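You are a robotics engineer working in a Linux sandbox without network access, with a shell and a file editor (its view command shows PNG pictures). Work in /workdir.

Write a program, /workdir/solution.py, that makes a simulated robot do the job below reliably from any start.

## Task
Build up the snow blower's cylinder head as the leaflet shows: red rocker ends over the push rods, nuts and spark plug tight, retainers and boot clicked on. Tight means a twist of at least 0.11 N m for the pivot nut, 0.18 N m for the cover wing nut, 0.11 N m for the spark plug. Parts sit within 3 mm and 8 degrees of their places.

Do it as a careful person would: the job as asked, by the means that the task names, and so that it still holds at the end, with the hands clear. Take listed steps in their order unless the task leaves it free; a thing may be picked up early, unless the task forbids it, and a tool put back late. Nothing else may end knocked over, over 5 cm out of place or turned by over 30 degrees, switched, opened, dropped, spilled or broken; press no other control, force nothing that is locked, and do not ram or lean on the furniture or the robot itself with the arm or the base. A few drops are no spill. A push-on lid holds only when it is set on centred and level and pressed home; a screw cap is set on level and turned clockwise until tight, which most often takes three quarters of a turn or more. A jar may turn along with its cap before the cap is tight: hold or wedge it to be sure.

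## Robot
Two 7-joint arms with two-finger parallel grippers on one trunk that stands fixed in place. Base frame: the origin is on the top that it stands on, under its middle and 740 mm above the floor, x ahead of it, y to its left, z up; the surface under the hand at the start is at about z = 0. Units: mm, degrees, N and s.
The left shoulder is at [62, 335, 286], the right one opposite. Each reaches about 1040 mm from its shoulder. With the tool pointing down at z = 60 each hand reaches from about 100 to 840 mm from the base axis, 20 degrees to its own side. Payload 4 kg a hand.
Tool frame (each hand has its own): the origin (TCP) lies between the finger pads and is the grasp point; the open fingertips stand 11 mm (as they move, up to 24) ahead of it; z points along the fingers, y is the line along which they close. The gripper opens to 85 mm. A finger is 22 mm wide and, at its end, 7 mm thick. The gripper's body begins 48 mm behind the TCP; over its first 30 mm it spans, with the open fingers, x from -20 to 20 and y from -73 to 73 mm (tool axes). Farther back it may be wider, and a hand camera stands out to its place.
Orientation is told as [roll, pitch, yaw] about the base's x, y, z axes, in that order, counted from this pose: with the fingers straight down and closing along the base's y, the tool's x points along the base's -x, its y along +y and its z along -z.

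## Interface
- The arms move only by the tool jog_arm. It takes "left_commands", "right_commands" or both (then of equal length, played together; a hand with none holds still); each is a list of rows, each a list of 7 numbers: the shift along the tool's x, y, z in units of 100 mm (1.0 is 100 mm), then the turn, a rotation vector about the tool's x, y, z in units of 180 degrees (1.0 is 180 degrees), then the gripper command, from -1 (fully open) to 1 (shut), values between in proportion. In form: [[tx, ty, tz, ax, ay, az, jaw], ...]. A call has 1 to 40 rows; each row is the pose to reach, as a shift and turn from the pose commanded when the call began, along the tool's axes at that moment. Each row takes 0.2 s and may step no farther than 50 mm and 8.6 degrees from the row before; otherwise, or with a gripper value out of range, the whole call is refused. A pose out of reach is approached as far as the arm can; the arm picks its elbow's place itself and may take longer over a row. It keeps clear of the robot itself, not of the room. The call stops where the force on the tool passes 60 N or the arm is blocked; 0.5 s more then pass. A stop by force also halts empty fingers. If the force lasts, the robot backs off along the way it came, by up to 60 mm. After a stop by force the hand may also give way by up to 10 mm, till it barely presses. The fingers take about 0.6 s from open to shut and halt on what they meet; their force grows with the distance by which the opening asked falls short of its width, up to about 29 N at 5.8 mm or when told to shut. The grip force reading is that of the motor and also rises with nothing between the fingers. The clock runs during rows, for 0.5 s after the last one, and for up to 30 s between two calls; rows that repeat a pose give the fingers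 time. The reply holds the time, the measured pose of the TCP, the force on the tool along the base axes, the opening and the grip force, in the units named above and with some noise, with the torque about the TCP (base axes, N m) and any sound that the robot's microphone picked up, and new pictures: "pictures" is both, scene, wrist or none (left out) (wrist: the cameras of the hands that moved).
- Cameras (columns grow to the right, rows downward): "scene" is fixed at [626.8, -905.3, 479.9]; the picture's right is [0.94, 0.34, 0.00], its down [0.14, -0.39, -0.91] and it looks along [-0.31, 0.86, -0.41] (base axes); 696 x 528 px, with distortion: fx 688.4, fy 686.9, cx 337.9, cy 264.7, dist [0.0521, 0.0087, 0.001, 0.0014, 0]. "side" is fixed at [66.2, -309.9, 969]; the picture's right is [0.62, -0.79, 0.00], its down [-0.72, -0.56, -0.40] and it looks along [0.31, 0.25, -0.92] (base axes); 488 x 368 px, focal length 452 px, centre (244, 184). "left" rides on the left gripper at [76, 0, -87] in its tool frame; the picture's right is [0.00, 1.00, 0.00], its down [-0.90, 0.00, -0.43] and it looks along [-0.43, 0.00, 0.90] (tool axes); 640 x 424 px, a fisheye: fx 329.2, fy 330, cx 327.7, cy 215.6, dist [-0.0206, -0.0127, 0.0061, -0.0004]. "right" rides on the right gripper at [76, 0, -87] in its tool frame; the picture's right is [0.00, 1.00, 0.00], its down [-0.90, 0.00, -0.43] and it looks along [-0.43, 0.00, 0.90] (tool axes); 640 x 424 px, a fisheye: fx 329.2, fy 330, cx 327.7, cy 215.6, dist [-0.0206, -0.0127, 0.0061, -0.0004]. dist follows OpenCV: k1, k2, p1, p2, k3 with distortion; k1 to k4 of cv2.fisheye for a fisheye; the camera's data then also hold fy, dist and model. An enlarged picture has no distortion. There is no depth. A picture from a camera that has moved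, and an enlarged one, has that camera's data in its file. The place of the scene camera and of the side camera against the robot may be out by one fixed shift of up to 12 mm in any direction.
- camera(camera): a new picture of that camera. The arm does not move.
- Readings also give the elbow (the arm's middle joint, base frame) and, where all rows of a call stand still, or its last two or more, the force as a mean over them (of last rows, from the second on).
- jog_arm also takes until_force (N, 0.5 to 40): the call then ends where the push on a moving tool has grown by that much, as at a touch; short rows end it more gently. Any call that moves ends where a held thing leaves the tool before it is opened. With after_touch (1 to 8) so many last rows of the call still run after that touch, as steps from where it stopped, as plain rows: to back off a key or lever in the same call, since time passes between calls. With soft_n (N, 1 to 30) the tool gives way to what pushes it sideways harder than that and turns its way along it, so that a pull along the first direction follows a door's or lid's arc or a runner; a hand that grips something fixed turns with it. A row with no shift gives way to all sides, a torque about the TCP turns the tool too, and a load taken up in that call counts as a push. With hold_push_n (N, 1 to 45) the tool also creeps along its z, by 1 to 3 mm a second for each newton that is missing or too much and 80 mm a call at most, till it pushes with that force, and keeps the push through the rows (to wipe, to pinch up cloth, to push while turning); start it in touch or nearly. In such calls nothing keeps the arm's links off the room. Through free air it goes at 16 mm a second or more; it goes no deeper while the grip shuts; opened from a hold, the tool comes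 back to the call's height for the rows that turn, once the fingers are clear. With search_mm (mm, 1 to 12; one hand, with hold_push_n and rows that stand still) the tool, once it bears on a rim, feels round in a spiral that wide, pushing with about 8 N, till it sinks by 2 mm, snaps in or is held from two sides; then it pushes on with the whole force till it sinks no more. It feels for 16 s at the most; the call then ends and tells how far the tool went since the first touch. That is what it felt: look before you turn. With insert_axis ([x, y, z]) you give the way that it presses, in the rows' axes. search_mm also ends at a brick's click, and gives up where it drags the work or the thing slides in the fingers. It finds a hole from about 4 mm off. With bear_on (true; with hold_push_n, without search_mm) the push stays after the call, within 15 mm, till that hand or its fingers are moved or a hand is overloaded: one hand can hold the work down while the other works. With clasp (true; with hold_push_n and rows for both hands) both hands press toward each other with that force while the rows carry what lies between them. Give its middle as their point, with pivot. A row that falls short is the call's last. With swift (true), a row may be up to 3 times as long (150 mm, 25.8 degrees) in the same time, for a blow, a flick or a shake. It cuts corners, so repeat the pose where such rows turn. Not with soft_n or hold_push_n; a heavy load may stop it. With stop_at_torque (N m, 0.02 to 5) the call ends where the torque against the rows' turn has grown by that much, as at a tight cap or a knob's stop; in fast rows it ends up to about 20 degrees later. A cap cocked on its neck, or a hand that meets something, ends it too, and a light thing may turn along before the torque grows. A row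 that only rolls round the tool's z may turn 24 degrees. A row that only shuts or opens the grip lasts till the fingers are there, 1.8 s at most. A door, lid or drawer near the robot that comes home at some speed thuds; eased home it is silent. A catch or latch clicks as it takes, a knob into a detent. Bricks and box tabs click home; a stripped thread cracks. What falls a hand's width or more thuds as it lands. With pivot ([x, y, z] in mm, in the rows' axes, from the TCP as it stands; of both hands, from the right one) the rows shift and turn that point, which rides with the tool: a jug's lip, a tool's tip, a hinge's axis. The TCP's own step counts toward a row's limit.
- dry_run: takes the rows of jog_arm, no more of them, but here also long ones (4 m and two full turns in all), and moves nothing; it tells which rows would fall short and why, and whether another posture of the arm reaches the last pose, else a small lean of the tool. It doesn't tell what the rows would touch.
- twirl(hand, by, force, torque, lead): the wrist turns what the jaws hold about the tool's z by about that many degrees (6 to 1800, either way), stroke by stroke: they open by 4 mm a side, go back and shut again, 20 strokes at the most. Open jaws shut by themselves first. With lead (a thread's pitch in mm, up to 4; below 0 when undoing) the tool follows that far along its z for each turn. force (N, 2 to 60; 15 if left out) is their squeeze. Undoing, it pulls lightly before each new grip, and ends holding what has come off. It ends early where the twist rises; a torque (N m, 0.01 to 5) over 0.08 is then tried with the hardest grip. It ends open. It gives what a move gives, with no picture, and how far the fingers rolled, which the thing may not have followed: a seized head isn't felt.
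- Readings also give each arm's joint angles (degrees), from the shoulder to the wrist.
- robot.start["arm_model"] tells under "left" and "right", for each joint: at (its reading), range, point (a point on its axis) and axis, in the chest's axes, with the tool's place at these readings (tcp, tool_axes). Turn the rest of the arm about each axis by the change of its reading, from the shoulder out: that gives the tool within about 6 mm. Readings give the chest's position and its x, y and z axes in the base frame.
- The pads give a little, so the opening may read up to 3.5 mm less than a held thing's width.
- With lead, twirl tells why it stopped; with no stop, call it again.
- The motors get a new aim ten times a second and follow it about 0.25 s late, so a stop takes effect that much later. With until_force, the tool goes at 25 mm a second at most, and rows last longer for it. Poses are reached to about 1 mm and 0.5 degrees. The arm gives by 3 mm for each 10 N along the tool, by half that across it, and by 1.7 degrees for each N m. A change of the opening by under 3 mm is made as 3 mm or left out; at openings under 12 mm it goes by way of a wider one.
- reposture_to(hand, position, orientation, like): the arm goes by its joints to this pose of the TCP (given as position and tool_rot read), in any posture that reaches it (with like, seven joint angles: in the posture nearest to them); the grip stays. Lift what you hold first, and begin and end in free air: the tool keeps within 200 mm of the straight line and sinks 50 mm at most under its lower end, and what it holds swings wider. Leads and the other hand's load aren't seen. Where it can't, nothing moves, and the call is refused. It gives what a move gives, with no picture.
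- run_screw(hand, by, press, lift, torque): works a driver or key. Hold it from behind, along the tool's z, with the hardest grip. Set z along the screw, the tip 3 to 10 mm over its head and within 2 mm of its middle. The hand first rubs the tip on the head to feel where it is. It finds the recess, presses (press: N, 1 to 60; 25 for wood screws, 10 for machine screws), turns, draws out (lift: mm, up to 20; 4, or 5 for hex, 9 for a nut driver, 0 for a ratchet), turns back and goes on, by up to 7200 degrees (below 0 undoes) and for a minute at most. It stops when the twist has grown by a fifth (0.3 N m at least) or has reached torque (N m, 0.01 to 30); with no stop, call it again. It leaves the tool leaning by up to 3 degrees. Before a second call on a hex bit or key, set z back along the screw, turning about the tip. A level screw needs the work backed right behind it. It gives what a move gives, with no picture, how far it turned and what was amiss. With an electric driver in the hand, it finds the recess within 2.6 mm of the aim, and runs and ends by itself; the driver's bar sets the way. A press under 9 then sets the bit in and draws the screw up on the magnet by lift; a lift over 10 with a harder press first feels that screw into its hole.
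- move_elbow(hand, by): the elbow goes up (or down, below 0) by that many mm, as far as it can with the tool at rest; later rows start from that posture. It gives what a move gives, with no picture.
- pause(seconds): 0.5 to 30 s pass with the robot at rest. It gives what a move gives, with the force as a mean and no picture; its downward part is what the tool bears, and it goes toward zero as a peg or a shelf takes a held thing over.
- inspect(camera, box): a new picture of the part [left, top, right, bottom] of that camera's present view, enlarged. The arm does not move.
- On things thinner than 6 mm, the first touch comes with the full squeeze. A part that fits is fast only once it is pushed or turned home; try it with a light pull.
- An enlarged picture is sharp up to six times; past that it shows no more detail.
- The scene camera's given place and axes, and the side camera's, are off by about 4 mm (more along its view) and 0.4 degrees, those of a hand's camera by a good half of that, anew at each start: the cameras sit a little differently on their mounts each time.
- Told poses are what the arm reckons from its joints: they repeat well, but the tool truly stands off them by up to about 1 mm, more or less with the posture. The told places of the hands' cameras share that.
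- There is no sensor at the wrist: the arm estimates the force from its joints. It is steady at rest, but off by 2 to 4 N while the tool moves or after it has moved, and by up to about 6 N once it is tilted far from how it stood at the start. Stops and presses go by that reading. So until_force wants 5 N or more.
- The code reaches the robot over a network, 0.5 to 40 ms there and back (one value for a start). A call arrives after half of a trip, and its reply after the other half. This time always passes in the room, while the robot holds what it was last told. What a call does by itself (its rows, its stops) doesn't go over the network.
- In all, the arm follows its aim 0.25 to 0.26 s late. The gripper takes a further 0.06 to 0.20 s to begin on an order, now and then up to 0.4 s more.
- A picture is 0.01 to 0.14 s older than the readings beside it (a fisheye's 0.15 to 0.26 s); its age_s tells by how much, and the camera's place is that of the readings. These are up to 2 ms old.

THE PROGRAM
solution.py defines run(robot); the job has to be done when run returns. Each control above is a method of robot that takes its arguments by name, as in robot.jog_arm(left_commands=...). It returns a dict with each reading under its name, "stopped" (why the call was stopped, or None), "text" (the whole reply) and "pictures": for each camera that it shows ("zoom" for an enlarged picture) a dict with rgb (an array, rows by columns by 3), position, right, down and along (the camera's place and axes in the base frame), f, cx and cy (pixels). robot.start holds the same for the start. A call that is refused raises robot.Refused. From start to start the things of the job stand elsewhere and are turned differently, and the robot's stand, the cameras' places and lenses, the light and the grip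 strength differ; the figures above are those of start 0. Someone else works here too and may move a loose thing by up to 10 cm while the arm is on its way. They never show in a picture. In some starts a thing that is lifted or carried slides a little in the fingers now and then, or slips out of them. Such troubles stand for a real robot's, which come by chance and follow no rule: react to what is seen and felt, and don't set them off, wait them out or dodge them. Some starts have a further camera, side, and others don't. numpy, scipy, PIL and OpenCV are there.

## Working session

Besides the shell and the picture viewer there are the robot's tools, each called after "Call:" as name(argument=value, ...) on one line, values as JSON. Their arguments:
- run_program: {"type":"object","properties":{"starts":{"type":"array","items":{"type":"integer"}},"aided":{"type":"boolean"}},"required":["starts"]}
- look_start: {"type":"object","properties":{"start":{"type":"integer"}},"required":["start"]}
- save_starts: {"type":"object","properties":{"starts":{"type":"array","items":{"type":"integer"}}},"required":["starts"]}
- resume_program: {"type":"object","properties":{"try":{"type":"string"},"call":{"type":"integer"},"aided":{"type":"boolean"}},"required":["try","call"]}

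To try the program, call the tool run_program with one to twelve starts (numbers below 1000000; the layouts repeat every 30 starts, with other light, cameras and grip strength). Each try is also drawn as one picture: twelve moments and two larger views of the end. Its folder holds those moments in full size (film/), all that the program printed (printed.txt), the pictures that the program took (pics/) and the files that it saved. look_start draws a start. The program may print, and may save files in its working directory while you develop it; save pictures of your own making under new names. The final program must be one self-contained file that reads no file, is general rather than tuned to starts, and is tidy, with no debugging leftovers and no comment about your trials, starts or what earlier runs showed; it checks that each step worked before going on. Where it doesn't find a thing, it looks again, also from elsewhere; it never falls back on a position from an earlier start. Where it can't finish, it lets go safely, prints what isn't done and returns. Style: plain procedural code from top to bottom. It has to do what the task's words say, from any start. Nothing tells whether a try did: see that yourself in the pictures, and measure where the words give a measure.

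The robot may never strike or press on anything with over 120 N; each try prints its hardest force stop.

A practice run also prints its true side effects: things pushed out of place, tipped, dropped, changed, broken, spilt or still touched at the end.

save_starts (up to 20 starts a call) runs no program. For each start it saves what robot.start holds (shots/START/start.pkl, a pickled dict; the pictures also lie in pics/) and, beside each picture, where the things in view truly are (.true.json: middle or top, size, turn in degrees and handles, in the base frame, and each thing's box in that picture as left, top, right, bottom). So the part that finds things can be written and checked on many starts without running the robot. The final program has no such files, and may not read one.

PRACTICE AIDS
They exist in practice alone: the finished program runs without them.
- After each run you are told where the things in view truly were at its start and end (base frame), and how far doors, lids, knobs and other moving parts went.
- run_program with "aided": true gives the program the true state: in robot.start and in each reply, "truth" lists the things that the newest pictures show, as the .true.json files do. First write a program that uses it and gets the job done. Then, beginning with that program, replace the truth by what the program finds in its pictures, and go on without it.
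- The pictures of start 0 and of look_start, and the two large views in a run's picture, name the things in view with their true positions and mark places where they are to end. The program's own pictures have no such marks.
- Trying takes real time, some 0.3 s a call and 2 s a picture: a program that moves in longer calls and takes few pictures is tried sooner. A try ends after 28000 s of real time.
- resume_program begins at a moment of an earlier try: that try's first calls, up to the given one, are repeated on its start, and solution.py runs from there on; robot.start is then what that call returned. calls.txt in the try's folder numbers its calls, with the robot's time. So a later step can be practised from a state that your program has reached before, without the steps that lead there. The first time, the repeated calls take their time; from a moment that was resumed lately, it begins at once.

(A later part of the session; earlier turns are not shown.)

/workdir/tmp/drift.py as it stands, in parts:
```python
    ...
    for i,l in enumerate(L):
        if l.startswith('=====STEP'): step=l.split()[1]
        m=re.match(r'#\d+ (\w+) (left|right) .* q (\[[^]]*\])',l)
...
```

Call:
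run_program(starts=[236,208,213,214,216,220,222,223,225,227,229,239])

```text
start 236: the program ran to its end; ended at 2094 s after 1136 calls; force stops 0; side effects: none; picture: runs/033_start236/film.png
truly, at the start (base frame, mm): cylinder head middle [358.0, -173.0, 72.0], turned 39.0 degrees; valve spring middle [231.0, -36.0, 23.0], turned 89.0 degrees; push rod middle [187.0, 110.0, 45.0], turned -45.0 degrees; rocker arm middle [201.0, 48.0, 19.0], turned -45.0 degrees; valve spring middle [124.0, -57.0, 11.0], turned 149.0 degrees; push rod middle [301.0, -4.0, 45.0], turned -45.0 degrees; rocker arm middle [305.0, 46.0, 15.0], turned 127.0 degrees; valve cover middle [557.0, -359.0, 52.0], turned 129.0 degrees; spring retainer middle [80.0, -20.0, 4.0], turned 30.0 degrees; pivot nut middle [163.0, 74.0, 19.0], turned -177.0 degrees; spring retainer middle [236.0, -104.0, 11.0], turned -7.0 degrees; pivot nut middle [313.0, -49.0, 8.0], turned 51.0 degrees; cover wing nut middle [424.0, -373.0, 9.0], turned 23.0 degrees; spark plug middle [468.0, -227.0, 11.0], turned 140.0 degrees; plug boot middle [496.0, -426.0, 15.0], turned -128.0 degrees; parts board middle [542.0, -323.0, 12.0], turned -46.0 degrees
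truly, at the end (base frame, mm): cylinder head middle [357.0, -173.0, 72.0], turned 38.0 degrees; valve spring middle [338.0, -227.0, 63.0], turned 124.0 degrees; push rod middle [338.0, -150.0, 53.0], turned -5.0 degrees; rocker arm middle [357.0, -174.0, 93.0], turned 37.0 degrees; valve spring middle [375.0, -196.0, 63.0], turned 90.0 degrees; push rod middle [301.0, -179.0, 53.0], turned -94.0 degrees; rocker arm middle [320.0, -203.0, 93.0], turned 37.0 degrees; valve cover middle [338.0, -188.0, 92.0], turned -141.0 degrees; spring retainer middle [338.0, -227.0, 78.0], turned 55.0 degrees; pivot nut middle [357.0, -173.0, 104.0], turned 138.0 degrees; spring retainer middle [376.0, -197.0, 78.0], turned -99.0 degrees; pivot nut middle [319.0, -203.0, 104.0], turned 66.0 degrees; cover wing nut middle [338.0, -188.0, 140.0], turned -12.0 degrees; spark plug middle [409.0, -132.0, 74.0], turned -38.0 degrees; plug boot middle [409.0, -132.0, 94.0], turned -94.0 degrees; parts board middle [542.0, -323.0, 12.0], turned -46.0 degrees
The cylinder head is built up.
real 5051 cpu 222 views 245 troubles 7

start 208: the program ran to its end; ended at 1720 s after 924 calls; force stops 0; side effects: none; picture: runs/033_start208/film.png
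truly, at the start (base frame, mm): cylinder head middle [357.0, -257.0, 72.0], turned -42.0 degrees; valve spring middle [184.0, -99.0, 23.0], turned 177.0 degrees; push rod middle [187.0, 39.0, 45.0], turned -45.0 degrees; rocker arm middle [234.0, 49.0, 7.0], turned -9.0 degrees; valve spring middle [112.0, -113.0, 11.0], turned 54.0 degrees; push rod middle [301.0, -74.0, 45.0], turned -45.0 degrees; rocker arm middle [77.0, -63.0, 17.0], turned 110.0 degrees; valve cover middle [588.0, -457.0, 52.0], turned -46.0 degrees; spring retainer middle [223.0, -31.0, 16.0], turned 39.0 degrees; pivot nut middle [106.0, -1.0, 8.0], turned -146.0 degrees; spring retainer middle [276.0, -140.0, 10.0], turned -64.0 degrees; pivot nut middle [172.0, 16.0, 19.0], turned -44.0 degrees; cover wing nut middle [479.0, -441.0, 21.0], turned -127.0 degrees; spark plug middle [626.0, -352.0, 15.0], turned 44.0 degrees; plug boot middle [532.0, -395.0, 22.0], turned -53.0 degrees; parts board middle [554.0, -422.0, 12.0], turned -46.0 degrees
truly, at the end (base frame, mm): cylinder head middle [357.0, -257.0, 72.0], turned -42.0 degrees; valve spring middle [301.0, -247.0, 63.0], turned -88.0 degrees; push rod middle [378.0, -235.0, 53.0], turned -82.0 degrees; rocker arm middle [357.0, -257.0, 93.0], turned -43.0 degrees; valve spring middle [337.0, -279.0, 63.0], turned 76.0 degrees; push rod middle [342.0, -203.0, 53.0], turned -40.0 degrees; rocker arm middle [322.0, -225.0, 93.0], turned -43.0 degrees; valve cover middle [340.0, -241.0, 92.0], turned -42.0 degrees; spring retainer middle [337.0, -279.0, 78.0], turned -13.0 degrees; pivot nut middle [321.0, -225.0, 104.0], turned -80.0 degrees; spring retainer middle [301.0, -247.0, 78.0], turned -45.0 degrees; pivot nut middle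 [357.0, -257.0, 104.0], turned 6.0 degrees; cover wing nut middle [339.0, -241.0, 140.0], turned -104.0 degrees; spark plug middle [406.0, -301.0, 74.0], turned 153.0 degrees; plug boot middle [406.0, -301.0, 94.0], turned -100.0 degrees; parts board middle [554.0, -422.0, 12.0], turned -46.0 degrees
The cylinder head is built up.
real 4337 cpu 188 views 199 troubles 0

start 213: the program ran to its end; ended at 1720 s after 927 calls; force stops 0; side effects: none; picture: runs/033_start213/film.png
truly, at the start (base frame, mm): cylinder head middle [398.0, -135.0, 72.0], turned -151.0 degrees; valve spring middle [153.0, -88.0, 11.0], turned 108.0 degrees; push rod middle [187.0, 110.0, 45.0], turned -45.0 degrees; rocker arm middle [109.0, 69.0, 16.0], turned 96.0 degrees; valve spring middle [117.0, -42.0, 11.0], turned -125.0 degrees; push rod middle [301.0, -4.0, 45.0], turned -45.0 degrees; rocker arm middle [263.0, 6.0, 19.0], turned 130.0 degrees; valve cover middle [575.0, -363.0, 52.0], turned -45.0 degrees; spring retainer middle [257.0, 54.0, 16.0], turned -39.0 degrees; pivot nut middle [237.0, 109.0, 8.0], turned 144.0 degrees; spring retainer middle [214.0, -90.0, 16.0], turned -45.0 degrees; pivot nut middle [257.0, -47.0, 19.0], turned -45.0 degrees; cover wing nut middle [481.0, -403.0, 9.0], turned 119.0 degrees; spark plug middle [530.0, -198.0, 22.0], turned -12.0 degrees; plug boot middle [501.0, -311.0, 22.0], turned -131.0 degrees; parts board middle [541.0, -329.0, 12.0], turned -45.0 degrees
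truly, at the end (base frame, mm): cylinder head middle [398.0, -134.0, 72.0], turned -151.0 degrees; valve spring middle [384.0, -109.0, 63.0], turned 19.0 degrees; push rod middle [412.0, -161.0, 53.0], turned 60.0 degrees; rocker arm middle [441.0, -112.0, 93.0], turned -152.0 degrees; valve spring middle [426.0, -85.0, 63.0], turned -49.0 degrees; push rod middle [455.0, -137.0, 53.0], turned -148.0 degrees; rocker arm middle [398.0, -135.0, 93.0], turned -152.0 degrees; valve cover middle [419.0, -123.0, 92.0], turned 29.0 degrees; spring retainer middle [384.0, -108.0, 78.0], turned 154.0 degrees; pivot nut middle [440.0, -111.0, 104.0], turned -23.0 degrees; spring retainer middle [426.0, -85.0, 78.0], turned -4.0 degrees; pivot nut middle [398.0, -134.0, 104.0], turned -35.0 degrees; cover wing nut middle [419.0, -123.0, 140.0], turned 78.0 degrees; spark plug middle [340.0, -166.0, 74.0], turned 74.0 degrees; plug boot middle [340.0, -166.0, 94.0], turned -26.0 degrees; parts board middle [541.0, -329.0, 12.0], turned -45.0 degrees
The cylinder head is built up.
real 4403 cpu 187 views 212 troubles 5

start 214: the program ran to its end; ended at 1700 s after 882 calls; force stops 0; side effects: none; picture: runs/033_start214/film.png
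truly, at the start (base frame, mm): cylinder head middle [268.0, -112.0, 72.0], turned 142.0 degrees; valve spring middle [108.0, 40.0, 23.0], turned 120.0 degrees; push rod middle [117.0, 180.0, 45.0], turned -45.0 degrees; rocker arm middle [147.0, 106.0, 19.0], turned -45.0 degrees; valve spring middle [66.0, -13.0, 10.0], turned -44.0 degrees; push rod middle [230.0, 67.0, 45.0], turned -45.0 degrees; rocker arm middle [206.0, 91.0, 19.0], turned 148.0 degrees; valve cover middle [505.0, -290.0, 52.0], turned -45.0 degrees; spring retainer middle [133.0, 207.0, 11.0], turned -157.0 degrees; pivot nut middle [12.0, 148.0, 7.0], turned -102.0 degrees; spring retainer middle [144.0, -19.0, 16.0], turned -45.0 degrees; pivot nut middle [186.0, 23.0, 19.0], turned -45.0 degrees; cover wing nut middle [410.0, -264.0, 21.0], turned -77.0 degrees; spark plug middle [488.0, -192.0, 22.0], turned 174.0 degrees; plug boot middle [350.0, -361.0, 10.0], turned -115.0 degrees; leaflet middle [575.0, -21.0, 133.0], turned -55.0 degrees
truly, at the end (base frame, mm): cylinder head middle [268.0, -113.0, 72.0], turned 141.0 degrees; valve spring middle [287.0, -89.0, 63.0], turned 124.0 degrees; push rod middle [249.0, -136.0, 53.0], turned -130.0 degrees; rocker arm middle [268.0, -112.0, 93.0], turned 140.0 degrees; valve spring middle [324.0, -118.0, 63.0], turned -64.0 degrees; push rod middle [287.0, -166.0, 53.0], turned -90.0 degrees; rocker arm middle [305.0, -142.0, 93.0], turned 141.0 degrees; valve cover middle [288.0, -127.0, 92.0], turned -38.0 degrees; spring retainer middle [324.0, -119.0, 78.0], turned 158.0 degrees; pivot nut middle [305.0, -142.0, 104.0], turned -66.0 degrees; spring retainer middle [287.0, -89.0, 78.0], turned -69.0 degrees; pivot nut middle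 [268.0, -113.0, 104.0], turned -171.0 degrees; cover wing nut middle [287.0, -128.0, 140.0], turned -95.0 degrees; spark plug middle [216.0, -71.0, 74.0], turned 142.0 degrees; plug boot middle [216.0, -71.0, 94.0], turned 69.0 degrees; parts board middle [472.0, -256.0, 12.0], turned -45.0 degrees
The cylinder head is built up.
real 4265 cpu 194 views 193 troubles 0

start 216: the program ran to its end; ended at 1683 s after 876 calls; force stops 0; side effects: none; picture: runs/033_start216/film.png
truly, at the start (base frame, mm): cylinder head middle [331.0, -349.0, 72.0], turned -115.0 degrees; valve spring middle [184.0, -257.0, 11.0], turned -151.0 degrees; push rod middle [187.0, -32.0, 45.0], turned -45.0 degrees; rocker arm middle [201.0, -93.0, 19.0], turned -45.0 degrees; valve spring middle [124.0, -208.0, 11.0], turned -69.0 degrees; push rod middle [301.0, -145.0, 45.0], turned -45.0 degrees; rocker arm middle [239.0, -131.0, 19.0], turned -45.0 degrees; valve cover middle [574.0, -539.0, 52.0], turned -148.0 degrees; spring retainer middle [79.0, -143.0, 10.0], turned 154.0 degrees; pivot nut middle [262.0, -188.0, 19.0], turned 154.0 degrees; spring retainer middle [214.0, -231.0, 16.0], turned -45.0 degrees; pivot nut middle [246.0, -29.0, 8.0], turned -46.0 degrees; cover wing nut middle [503.0, -474.0, 21.0], turned -161.0 degrees; spark plug middle [593.0, -379.0, 15.0], turned 45.0 degrees; plug boot middle [493.0, -422.0, 32.0], turned -45.0 degrees; parts board middle [541.0, -470.0, 12.0], turned -45.0 degrees
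truly, at the end (base frame, mm): cylinder head middle [331.0, -349.0, 72.0], turned -115.0 degrees; valve spring middle [324.0, -293.0, 63.0], turned 107.0 degrees; push rod middle [358.0, -362.0, 53.0], turned -142.0 degrees; rocker arm middle [332.0, -349.0, 93.0], turned -116.0 degrees; valve spring middle [304.0, -336.0, 63.0], turned 144.0 degrees; push rod middle [378.0, -318.0, 53.0], turned -87.0 degrees; rocker arm middle [352.0, -305.0, 93.0], turned -116.0 degrees; valve cover middle [341.0, -327.0, 92.0], turned -115.0 degrees; spring retainer middle [324.0, -293.0, 78.0], turned 162.0 degrees; pivot nut middle [331.0, -349.0, 104.0], turned 127.0 degrees; spring retainer middle [303.0, -336.0, 78.0], turned -102.0 degrees; pivot nut middle [351.0, -305.0, 104.0], turned -24.0 degrees; cover wing nut middle [341.0, -327.0, 140.0], turned -131.0 degrees; spark plug middle [303.0, -408.0, 74.0], turned -100.0 degrees; plug boot middle [303.0, -408.0, 94.0], turned -2.0 degrees; parts board middle [541.0, -470.0, 12.0], turned -45.0 degrees
The cylinder head is built up.
real 4261 cpu 217 views 197 troubles 0

start 220: the simulator could not run this start; take another

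start 222: the program ran to its end; ended at 1814 s after 944 calls; force stops 0; side effects: none; picture: runs/033_start222/film.png
truly, at the start (base frame, mm): cylinder head middle [368.0, -151.0, 72.0], turned 64.0 degrees; valve spring middle [169.0, -69.0, 23.0], turned 24.0 degrees; push rod middle [187.0, 110.0, 45.0], turned -45.0 degrees; rocker arm middle [236.0, 52.0, 19.0], turned 108.0 degrees; valve spring middle [213.0, -32.0, 23.0], turned -142.0 degrees; push rod middle [301.0, -4.0, 45.0], turned -45.0 degrees; rocker arm middle [276.0, 26.0, 19.0], turned -44.0 degrees; valve cover middle [537.0, -404.0, 52.0], turned -148.0 degrees; spring retainer middle [89.0, -5.0, 11.0], turned 72.0 degrees; pivot nut middle [203.0, 84.0, 19.0], turned -125.0 degrees; spring retainer middle [214.0, -90.0, 16.0], turned -45.0 degrees; pivot nut middle [166.0, 50.0, 19.0], turned 29.0 degrees; cover wing nut middle [513.0, -284.0, 21.0], turned 26.0 degrees; spark plug middle [543.0, -193.0, 9.0], turned -44.0 degrees; plug boot middle [441.0, -368.0, 17.0], turned -94.0 degrees; leaflet middle [641.0, -58.0, 133.0], turned -47.0 degrees
truly, at the end (base frame, mm): cylinder head middle [368.0, -150.0, 72.0], turned 64.0 degrees; valve spring middle [375.0, -206.0, 63.0], turned -70.0 degrees; push rod middle [320.0, -180.0, 53.0], turned 62.0 degrees; rocker arm middle [368.0, -150.0, 93.0], turned 63.0 degrees; valve spring middle [395.0, -164.0, 63.0], turned 142.0 degrees; push rod middle [342.0, -137.0, 53.0], turned -131.0 degrees; rocker arm middle [348.0, -193.0, 93.0], turned 64.0 degrees; valve cover middle [358.0, -172.0, 92.0], turned -115.0 degrees; spring retainer middle [374.0, -207.0, 78.0], turned -77.0 degrees; pivot nut middle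 [368.0, -150.0, 104.0], turned -176.0 degrees; spring retainer middle [395.0, -163.0, 78.0], turned -102.0 degrees; pivot nut middle [347.0, -194.0, 104.0], turned -6.0 degrees; cover wing nut middle [358.0, -172.0, 140.0], turned 5.0 degrees; spark plug middle [397.0, -91.0, 74.0], turned -25.0 degrees; plug boot middle [397.0, -91.0, 94.0], turned -9.0 degrees; parts board middle [541.0, -329.0, 12.0], turned -45.0 degrees
The cylinder head is built up.
real 4692 cpu 283 views 212 troubles 4

start 223: the program ran to its end; ended at 2326 s after 1186 calls; force stops 0; side effects: none; picture: runs/033_start223/film.png
truly, at the start (base frame, mm): cylinder head middle [283.0, -99.0, 72.0], turned -45.0 degrees; valve spring middle [65.0, 79.0, 23.0], turned 128.0 degrees; push rod middle [117.0, 180.0, 45.0], turned -45.0 degrees; rocker arm middle [130.0, 119.0, 19.0], turned -45.0 degrees; valve spring middle [104.0, -42.0, 10.0], turned -45.0 degrees; push rod middle [230.0, 67.0, 45.0], turned -45.0 degrees; rocker arm middle [168.0, 81.0, 19.0], turned -45.0 degrees; valve cover middle [494.0, -331.0, 52.0], turned -7.0 degrees; spring retainer middle [-7.0, 68.0, 4.0], turned -177.0 degrees; pivot nut middle [73.0, 136.0, 19.0], turned -45.0 degrees; spring retainer middle [178.0, -21.0, 11.0], turned 60.0 degrees; pivot nut middle [280.0, 70.0, 8.0], turned 89.0 degrees; cover wing nut middle [409.0, -260.0, 21.0], turned 82.0 degrees; spark plug middle [431.0, -128.0, 14.0], turned 109.0 degrees; plug boot middle [448.0, -221.0, 22.0], turned -106.0 degrees; leaflet middle [559.0, -23.0, 133.0], turned -39.0 degrees
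truly, at the end (base frame, mm): cylinder head middle [282.0, -99.0, 72.0], turned -45.0 degrees; valve spring middle [227.0, -86.0, 63.0], turned 42.0 degrees; push rod middle [304.0, -78.0, 53.0], turned -77.0 degrees; rocker arm middle [283.0, -99.0, 93.0], turned -45.0 degrees; valve spring middle [262.0, -120.0, 63.0], turned -131.0 degrees; push rod middle [270.0, -45.0, 53.0], turned -48.0 degrees; rocker arm middle [249.0, -65.0, 93.0], turned -47.0 degrees; valve cover middle [265.0, -82.0, 92.0], turned -44.0 degrees; spring retainer middle [227.0, -87.0, 78.0], turned 31.0 degrees; pivot nut middle [282.0, -99.0, 104.0], turned 51.0 degrees; spring retainer middle [261.0, -120.0, 78.0], turned -88.0 degrees; pivot nut middle [248.0, -65.0, 104.0], turned -42.0 degrees; cover wing nut middle [265.0, -82.0, 140.0], turned 109.0 degrees; spark plug middle [329.0, -146.0, 74.0], turned 15.0 degrees; plug boot middle [329.0, -146.0, 94.0], turned -46.0 degrees; parts board middle [470.0, -258.0, 12.0], turned -45.0 degrees
The cylinder head is built up.
real 5431 cpu 237 views 241 troubles 5

start 225: the program ran to its end; ended at 1817 s after 968 calls; force stops 0; side effects: none; picture: runs/033_start225/film.png
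truly, at the start (base frame, mm): cylinder head middle [368.0, -225.0, 72.0], turned 118.0 degrees; valve spring middle [247.0, -121.0, 23.0], turned -76.0 degrees; push rod middle [187.0, 39.0, 45.0], turned -45.0 degrees; rocker arm middle [187.0, -21.0, 19.0], turned -62.0 degrees; valve spring middle [105.0, -100.0, 11.0], turned 40.0 degrees; push rod middle [301.0, -74.0, 45.0], turned -45.0 degrees; rocker arm middle [274.0, 19.0, 7.0], turned -94.0 degrees; valve cover middle [562.0, -460.0, 52.0], turned 141.0 degrees; spring retainer middle [206.0, 67.0, 10.0], turned 64.0 degrees; pivot nut middle [114.0, -35.0, 19.0], turned 32.0 degrees; spring retainer middle [214.0, -161.0, 16.0], turned -45.0 degrees; pivot nut middle [56.0, -38.0, 8.0], turned -127.0 degrees; cover wing nut middle [431.0, -421.0, 9.0], turned -40.0 degrees; spark plug middle [664.0, -392.0, 15.0], turned 59.0 degrees; plug boot middle [510.0, -351.0, 22.0], turned 151.0 degrees; leaflet middle [636.0, -124.0, 133.0], turned -38.0 degrees
truly, at the end (base frame, mm): cylinder head middle [368.0, -225.0, 72.0], turned 118.0 degrees; valve spring middle [394.0, -211.0, 63.0], turned -69.0 degrees; push rod middle [341.0, -240.0, 53.0], turned 35.0 degrees; rocker arm middle [368.0, -226.0, 93.0], turned 117.0 degrees; valve spring middle [417.0, -254.0, 63.0], turned 170.0 degrees; push rod middle [363.0, -282.0, 53.0], turned -177.0 degrees; rocker arm middle [390.0, -268.0, 93.0], turned 117.0 degrees; valve cover middle [380.0, -247.0, 92.0], turned 118.0 degrees; spring retainer middle [417.0, -254.0, 78.0], turned -101.0 degrees; pivot nut middle [368.0, -225.0, 104.0], turned -177.0 degrees; spring retainer middle [394.0, -211.0, 78.0], turned -111.0 degrees; pivot nut middle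 [390.0, -268.0, 104.0], turned -162.0 degrees; cover wing nut middle [379.0, -246.0, 140.0], turned -118.0 degrees; spark plug middle [337.0, -167.0, 74.0], turned -63.0 degrees; plug boot middle [337.0, -167.0, 94.0], turned -155.0 degrees; parts board middle [541.0, -400.0, 12.0], turned -45.0 degrees
The cylinder head is built up.
real 4660 cpu 201 views 211 troubles 2

start 227: the program ran to its end; ended at 1848 s after 924 calls; force stops 0; side effects: none; picture: runs/033_start227/film.png
truly, at the start (base frame, mm): cylinder head middle [210.0, -31.0, 72.0], turned 5.0 degrees; valve spring middle [229.0, 257.0, 23.0], turned 27.0 degrees; push rod middle [360.0, 295.0, 45.0], turned -90.0 degrees; rocker arm middle [326.0, 242.0, 19.0], turned -90.0 degrees; valve spring middle [192.0, 197.0, 10.0], turned -93.0 degrees; push rod middle [360.0, 135.0, 45.0], turned -90.0 degrees; rocker arm middle [377.0, 203.0, 19.0], turned -94.0 degrees; valve cover middle [300.0, -313.0, 52.0], turned -90.0 degrees; spring retainer middle [251.0, 324.0, 10.0], turned 140.0 degrees; pivot nut middle [298.0, 295.0, 19.0], turned -90.0 degrees; spring retainer middle [238.0, 135.0, 16.0], turned -90.0 degrees; pivot nut middle [335.0, 102.0, 8.0], turned 180.0 degrees; cover wing nut middle [222.0, -208.0, 21.0], turned -40.0 degrees; spark plug middle [299.0, -169.0, 22.0], turned -99.0 degrees; plug boot middle [189.0, -276.0, 10.0], turned -158.0 degrees; leaflet middle [533.0, -158.0, 133.0], turned -97.0 degrees
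truly, at the end (base frame, mm): cylinder head middle [210.0, -32.0, 72.0], turned 5.0 degrees; valve spring middle [212.0, -61.0, 63.0], turned 16.0 degrees; push rod middle [207.0, -1.0, 53.0], turned -171.0 degrees; rocker arm middle [210.0, -31.0, 93.0], turned 3.0 degrees; valve spring middle [165.0, -65.0, 63.0], turned 105.0 degrees; push rod middle [160.0, -6.0, 53.0], turned -132.0 degrees; rocker arm middle [162.0, -36.0, 93.0], turned 3.0 degrees; valve cover middle [186.0, -34.0, 92.0], turned 5.0 degrees; spring retainer middle [165.0, -66.0, 78.0], turned -42.0 degrees; pivot nut middle [210.0, -32.0, 104.0], turned -166.0 degrees; spring retainer middle [212.0, -61.0, 78.0], turned -68.0 degrees; pivot nut middle [162.0, -36.0, 104.0], turned -74.0 degrees; cover wing nut middle [186.0, -34.0, 140.0], turned -16.0 degrees; spark plug middle [276.0, -26.0, 74.0], turned -68.0 degrees; plug boot middle [276.0, -26.0, 94.0], turned -113.0 degrees; parts board middle [300.0, -265.0, 12.0], turned -90.0 degrees
The cylinder head is built up.
real 4512 cpu 203 views 187 troubles 0

start 229: the program ran to its end; ended at 1661 s after 881 calls; force stops 0; side effects: none; picture: runs/033_start229/film.png
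truly, at the start (base frame, mm): cylinder head middle [361.0, -231.0, 72.0], turned -44.0 degrees; valve spring middle [123.0, -124.0, 11.0], turned 59.0 degrees; push rod middle [187.0, 39.0, 45.0], turned -45.0 degrees; rocker arm middle [91.0, -38.0, 19.0], turned -73.0 degrees; valve spring middle [180.0, -88.0, 23.0], turned 161.0 degrees; push rod middle [301.0, -74.0, 45.0], turned -45.0 degrees; rocker arm middle [195.0, -186.0, 16.0], turned 92.0 degrees; valve cover middle [575.0, -433.0, 52.0], turned -45.0 degrees; spring retainer middle [270.0, 3.0, 10.0], turned 141.0 degrees; pivot nut middle [144.0, -5.0, 19.0], turned -45.0 degrees; spring retainer middle [283.0, -117.0, 16.0], turned 108.0 degrees; pivot nut middle [334.0, -60.0, 7.0], turned -9.0 degrees; cover wing nut middle [506.0, -510.0, 10.0], turned -145.0 degrees; spark plug middle [514.0, -280.0, 22.0], turned -152.0 degrees; plug boot middle [475.0, -506.0, 10.0], turned -99.0 degrees; parts board middle [541.0, -400.0, 12.0], turned -45.0 degrees
truly, at the end (base frame, mm): cylinder head middle [361.0, -230.0, 72.0], turned -45.0 degrees; valve spring middle [306.0, -217.0, 63.0], turned -151.0 degrees; push rod middle [383.0, -209.0, 53.0], turned -117.0 degrees; rocker arm middle [361.0, -231.0, 93.0], turned -45.0 degrees; valve spring middle [340.0, -251.0, 63.0], turned 121.0 degrees; push rod middle [348.0, -175.0, 53.0], turned -126.0 degrees; rocker arm middle [327.0, -197.0, 93.0], turned -45.0 degrees; valve cover middle [344.0, -212.0, 92.0], turned -45.0 degrees; spring retainer middle [340.0, -251.0, 78.0], turned -139.0 degrees; pivot nut middle [361.0, -230.0, 104.0], turned -52.0 degrees; spring retainer middle [306.0, -217.0, 78.0], turned 34.0 degrees; pivot nut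 middle [327.0, -196.0, 104.0], turned 70.0 degrees; cover wing nut middle [344.0, -213.0, 140.0], turned 58.0 degrees; spark plug middle [408.0, -276.0, 74.0], turned -9.0 degrees; plug boot middle [408.0, -276.0, 94.0], turned 74.0 degrees; parts board middle [541.0, -399.0, 12.0], turned -45.0 degrees
The cylinder head is built up.
real 4246 cpu 179 views 192 troubles 1

start 239: the program ran to its end; ended at 1519 s after 799 calls; force stops 0; side effects: none; picture: runs/033_start239/film.png
truly, at the start (base frame, mm): cylinder head middle [354.0, -170.0, 72.0], turned -45.0 degrees; valve spring middle [211.0, -11.0, 23.0], turned 81.0 degrees; push rod middle [187.0, 110.0, 45.0], turned -45.0 degrees; rocker arm middle [243.0, 50.0, 19.0], turned 173.0 degrees; valve spring middle [125.0, -28.0, 23.0], turned 103.0 degrees; push rod middle [301.0, -4.0, 45.0], turned -45.0 degrees; rocker arm middle [196.0, -112.0, 17.0], turned -86.0 degrees; valve cover middle [585.0, -369.0, 52.0], turned -43.0 degrees; spring retainer middle [169.0, 90.0, 16.0], turned -43.0 degrees; pivot nut middle [128.0, 25.0, 19.0], turned 153.0 degrees; spring retainer middle [329.0, -20.0, 4.0], turned 47.0 degrees; pivot nut middle [264.0, -31.0, 19.0], turned 174.0 degrees; cover wing nut middle [478.0, -306.0, 21.0], turned -105.0 degrees; spark plug middle [533.0, -218.0, 22.0], turned -9.0 degrees; plug boot middle [440.0, -467.0, 10.0], turned -128.0 degrees; parts board middle [550.0, -337.0, 12.0], turned -43.0 degrees
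truly, at the end (base frame, mm): cylinder head middle [354.0, -170.0, 72.0], turned -45.0 degrees; valve spring middle [332.0, -190.0, 63.0], turned 88.0 degrees; push rod middle [375.0, -149.0, 53.0], turned -101.0 degrees; rocker arm middle [321.0, -136.0, 93.0], turned -46.0 degrees; valve spring middle [299.0, -156.0, 63.0], turned 95.0 degrees; push rod middle [341.0, -115.0, 53.0], turned -50.0 degrees; rocker arm middle [354.0, -171.0, 93.0], turned -46.0 degrees; valve cover middle [337.0, -153.0, 92.0], turned -45.0 degrees; spring retainer middle [332.0, -191.0, 78.0], turned -68.0 degrees; pivot nut middle [354.0, -170.0, 104.0], turned -154.0 degrees; spring retainer middle [298.0, -157.0, 78.0], turned -42.0 degrees; pivot nut middle [320.0, -136.0, 104.0], turned 166.0 degrees; cover wing nut middle [337.0, -153.0, 140.0], turned -98.0 degrees; spark plug middle [400.0, -217.0, 74.0], turned -100.0 degrees; plug boot middle [400.0, -217.0, 94.0], turned 14.0 degrees; parts board middle [550.0, -337.0, 12.0], turned -43.0 degrees
The cylinder head is built up.
real 4129 cpu 169 views 177 troubles 0
```

```bash
cd /workdir; for s in 236 213 222 223 225 229; do echo "== $s"; grep -E "TROUBLE|SHUNNED|SWING|leant|thud|^PUSH|=====STEP" runs/033_start$s/log.txt | sed -E 's/^#[0-9]+ .*(heard: [a-z]+|leant[^,]*).*/\1/; s/ t [0-9.]+ real.*//; s/=====STEP /@/' | cut -c1-70 | awk '/^@/{s=$0; next} {print s": "$0}'; done; grep -c leant runs/033_*/log.txt | grep -v ":0"; tail -1 runs/033_start220/log.txt | cut -c1-150; grep "=====" runs/033_start220/log.txt | tail -1; grep -h "^calibrated" runs/033_*/log.txt | awk '{print $4}' | sort -n | tr '\n' ' '
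```

```text
== 236
@2 retainer: TROUBLE the retainer was not picked up
@3 retainer: TROUBLE the retainer is not where it was seen
@3 retainer: TROUBLE the retainer did not click on
@3 retainer: SWING left [ 48.  69. -34.   6.   4. 117. 108.] [93. 38. -1. 90. 40. 8
@3 retainer: TROUBLE the left hand was stopped on its way
@3 retainer: heard: thud
@3 retainer: TROUBLE the left hand was stopped on its way
@3 retainer: TROUBLE the retainer did not click on
@13 boot: TROUBLE the boot was not picked up
== 213
@3 retainer: TROUBLE the retainer is not seen where it should be under the hand
@3 retainer: TROUBLE the retainer is not where it was seen
@3 retainer: TROUBLE the retainer did not click on
@5 rod: TROUBLE the right hand was stopped on its way
@7 rocker: heard: thud
@7 rocker: TROUBLE the right hand was stopped on its way
== 222
@4 rod: TROUBLE the rod has slid too far in the fingers
@4 rod: TROUBLE the rod was not picked up
@7 rocker: TROUBLE the right hand was stopped on its way
@10 plug: PUSH plug 1 ('right', array([   0.87,    0.45,   -0.21,  559.73,    0.
@10 plug: TROUBLE the plug is not where it was seen
== 223
@0 spring: TROUBLE the spring is not seen where it should be under the hand
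@1 spring: TROUBLE the spring is not where it was seen
@3 retainer: PUSH retainer 2 ('left', array([ -0.3 ,   0.67,   0.68, -19.29,   0.81
@3 retainer: TROUBLE the retainer did not click on
@3 retainer: TROUBLE the left hand was stopped on its way
@3 retainer: TROUBLE the retainer did not click on
== 225
@7 rocker: TROUBLE the left hand was stopped on its way
@10 plug: TROUBLE the right hand was stopped on its way
== 229
@3 retainer: SWING left [ 54.  19.   8. 110. -30.  42.  83.] [ 53.  17.  12. 116. -
@13 boot: heard: thud
@13 boot: TROUBLE the right hand was stopped on its way
#683 jog_arm right {'right_commands': 9} t 1261.4 p [265.7, -89.0, 128.8] r [-0.1, -0.3, 177.2] F [1.7, -0.6, 0.4] T [-0.04, 0.22, -0.11] g 16.8 28.7 
=====STEP 9 nut t 1061.5 real 2169
0.57 0.57 0.58 0.58 0.58 0.58 0.59 0.6 0.6 0.61 0.61 0.61 0.63 0.63 0.64 0.64 0.64 0.64 0.65 0.65 0.67 0.67 0.68 0.7 
```

```bash
cd /workdir; ls; ls src dev; python3 dev/clean.py tmp/final.py; wc -l tmp/final.py; grep -n -i -E "trial|\bstart\b|\brun\b|earlier|debug|practice" tmp/final.py | head -60
```

```text
__pycache__
dev
pics
runs
shots
solution.py
src
src_019
src_022
src_023
src_025
src_030
src_031
src_032
start0
tmp
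dev:
allmock.sh
cal.pkl
clean.py
close0.pkl
close1.pkl
collect.py
data.py
dims.py
drop.py
e1.py
e2.py
e3.py
fit0.py
full.py
lib0.py
m_head.py
m_head2.py
mk.sh
mock.py
off.py
rec.py
showmock.sh
survey.py
t.py
t_cal.py
t_cal2.py
t_close.py
t_col.py
t_head.py
t_look.py
t_nut.py
t_plan.py
t_ret.py
t_ret2.py
t_route.py
t_why.py
t_zone.py
truth.pkl
truthdata.py
util.py
worlds
x1.py
x10.py
x2.py
x3.py
x4.py
x5.py
x6.py
x7.py
x8.py
x9.py

src:
10_geometry.py
20_models.py
30_arms.py
40_cameras.py
50_fitting.py
55_finding.py
57_survey.py
60_planning.py
70_handling.py
75_assembly.py
79_run.py
unused top-level []
undefined []
2621 lines; longest 134 over 130: 5
2621 tmp/final.py
301:# What is known during a run
422:def postures_along(hand, path, start):
423:    """The joint angles at the start and after each row. The arm moves its joints as little as it can, so its elbow drifts."""
424:    postures = [np.clip(start, -JOINT_LIMITS, JOINT_LIMITS)]
436:def can_follow(hand, path, start):
438:    least = min(0, elbow_room(hand, start) - 2)
440:               for joints, T in zip(postures_along(hand, path, start)[1:], path))
608:def crossing(hand, start, goal, load):
612:    outward = unit(((start[:3, 3] + goal[:3, 3]) / 2 - shoulder(hand)) * [1, 1, 0])
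613:    ends = min(10, reach_margin(hand, start), reach_margin(hand, goal))
614:    walls = min(5, arm_clearance(hand, start), arm_clearance(hand, goal))
617:        A, B = [T if T[2, 3] >= height else shifted(T, Z * (height - T[2, 3])) for T in (start, goal)]
625:                best = (straight(start, A) if A is not start else []) + across + (straight(B, goal) if B is not goal else [])
633:    start = tool_pose(hand)
634:    path, margin = crossing(hand, start, goal, load)
638:            (there, first), (on, second) = crossing(hand, start, hub, load), crossing(hand, hub, goal, load)
704:    start, end = posture(hand), postures_along(hand, [goal] * 3 + straight(goal, above) + [above], best_posture(hand, goal))[-1]
706:    high = [joints - (0, 15, 0, min(joints[3] - 20, 25), 0, 0, 0) for joints in (start, ready, end)]
709:        legs = list(zip([start, *stops], [*stops, end]))
767:    state.update(robot=robot, reading=robot.start, opening={hand: OPEN for hand in HANDS},
769:                 lens=robot.start["pictures"], mount={hand: np.zeros(6) for hand in HANDS}, hand="right", idle={},
771:    state["arm model"] = robot.start["arm_model"]
1258:            if score > least and len(starts) < tries and not any(same_attitude(kind, T, start) for start in starts):
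1260:        starts += [T for score, T in poses if score > least and T[2, 2] > 0.999 and not any(T is start for start in starts)][:1]
1504:    earlier = state.setdefault("searched from", {}).setdefault((*np.round(centre[:2] / 60), radius), [])
1505:    views = look_at(hand, centre + 10 * Z, radius + 25, 150 + 1.5 * radius, count, loose_parts(["cover"]), earlier)
1506:    earlier += [eye_of(view) for view in views]
1932:    """A push with the fingertips, as the hand, its way to the start and its pose at the end."""
1975:    """The best fit on the edges of close views, as (edge match, pose). The first start is the likeliest."""
2129:    top, raised, start = way
2131:    things[name]["failed"].append(start)
2135:        glide(hand, shifted(start, -Z * 3), 2.5, 1, until_force=6)
2137:        glide(hand, shifted(tool_pose(hand), (end - start)[:3, 3]), 4, 1, until_force=20)
2138:    elif glide(hand, start, 6, 1, until_force=9):
2142:    direction = unit((end - start)[:3, 3])
2143:    pushed = (tool_pose(hand) - start)[:3, 3] @ direction - 3
2349:    run = max(runs, key=lambda run: len(run) and len(run) + 3 - abs(now - np.mean(run)) / 90)
2350:    if not run:
2352:    return point, run[0], run[-1]
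2393:def stroke(hand, point, start, by, opening, pace, **stop):
2395:    roll_to(hand, point, start)
2398:    loaded, turned, gap = state["reading"][hand + "_torque"][2], start - roll_of(hand, tool_pose(hand)), finger_gap(hand)
2426:        start = square_on(hand, name, point, high, 0, 180) if winged else high
2427:        by = min(start - low, 270)
2430:        turned = stroke(hand, point, start, by, opening, ROLL_STEP, **{"stop_at_torque": 0.3} if winged else {})[1]
2603:def run(robot):
```

```bash
cd /workdir; grep -n -B8 -A12 "stopped on its way" runs/033_start236/printed.txt | cut -c1-220 | head -80; awk 'length>130{print FILENAME": "FNR": "length}' tmp/final.py
```

```text
tmp/final.py: 225: 131
tmp/final.py: 1743: 131
tmp/final.py: 1947: 133
tmp/final.py: 2197: 131
tmp/final.py: 2485: 134
```

```bash
cd /workdir; grep -rn "stopped on" runs/033_start*/printed.txt | cut -c1-250 | head; grep -n -i "SWING" runs/033_start236/printed.txt | head; for n in 225 1743 1947 2197 2485; do sed -n "${n}p" tmp/final.py; done; sed -n 1,30p tmp/final.py; sed -n 2560,2621p tmp/final.py
```

```text
    return lathe([(radius - chamfer, -half), (radius, chamfer - half), (radius, half - chamfer), (radius - chamfer, half)], colour)
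            + np.maximum(0, np.abs(best_posture(hand, T))[[0, 3, 4, 6]] - (100, 130, 100, 125)) @ (1 / 25, 1 / 12, 1 / 30, 1 / 25))
                entries[heading, i] = [access(hand, T, 0, cloud, spare=(0,), lift=5) for T in push_starts(name, R, direction, on_top)
                return set_down(hand, {**entry, "pose": P, "settled": shifted(P, Z * (spot[2] - lowest(things[name]["kind"], P)))})
    """Presses the part home. A retainer's looks don't tell its way up: one that sinks deep or twice fails to click is turned over."""
import cv2
import numpy as np
from scipy.spatial import ConvexHull, cKDTree
from scipy.spatial.transform import Rotation

# --------------------------------------------------------------------------------------
# Geometry. Units are mm and degrees; a pose is a 4x4 matrix.
# --------------------------------------------------------------------------------------

X, Y, Z = np.eye(3)
FLIP = np.diag([1.0, -1.0, -1.0, 1.0])


def unit(v):
    v = np.asarray(v, float)
    return v / (np.linalg.norm(v, axis=-1, keepdims=True) + 1e-12)


def norm(v):
    return float(np.linalg.norm(v))


def angle(a, b):
    return float(np.degrees(np.arccos(np.clip(unit(a) @ unit(b), -1, 1))))


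def wrap(degrees):
    return (degrees + 180) % 360 - 180


                set_down(plan["hand"], plan["place"])
    raise Trouble("the %s could not be turned the right way" % kind)


def recover():
    """Gets the working hand empty and clear after a step went wrong, and finds the head again if it was moved."""
    hand = state["hand"]
    follow(hand, [tool_pose(hand)] * 3)
    if state["held"][hand] and finger_gap(hand) < 2.5:
        forget(state["held"][hand], tool_pose(hand)[:3, 3])
        state["held"][hand] = None
    withdraw(hand)
    if "head" in state["lost"] and state["held"][hand]:
        find_head_again(hand)
    if state["held"][hand]:
        put_aside(hand)
    if "head" in state["lost"]:
        find_head_again(hand)
    search_for(list(state["lost"]))


def do_step(kind, place):
    """Tries a step of the leaflet until it has worked. Gives what stood in the way, if it never did."""
    trouble = None
    for _ in range(8):
        try:
            if trouble:
                recover()
            return fit_part(kind, place)
        except (Trouble, state["robot"].Refused) as error:
            trouble = str(error)
    return trouble


def leave():
    """Sets down what is held and raises the hand."""
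    hand = state["hand"]
    withdraw(hand)
    if state["held"][hand] and finger_gap(hand) > 2.5:
        put_aside(hand)
    travel(hand, ready_pose(hand))


def run(robot):
    begin(robot)
    done = 0
    try:
        survey_bench()
        search_for(list(COUNTS))
        for kind, place in STEPS:
            trouble = do_step(kind, place)
            if trouble:
                raise Trouble(trouble)
            done += 1
    except (Trouble, robot.Refused) as error:
        print("Not finished: %s. Still to be fitted: %s." % (error, ", ".join(kind for kind, _ in STEPS[done:])))
    try:
        leave()
    except (Trouble, robot.Refused) as error:
        print("The hand could not be drawn back: %s." % error)
    if done == len(STEPS):
        print("The cylinder head is built up.")
```

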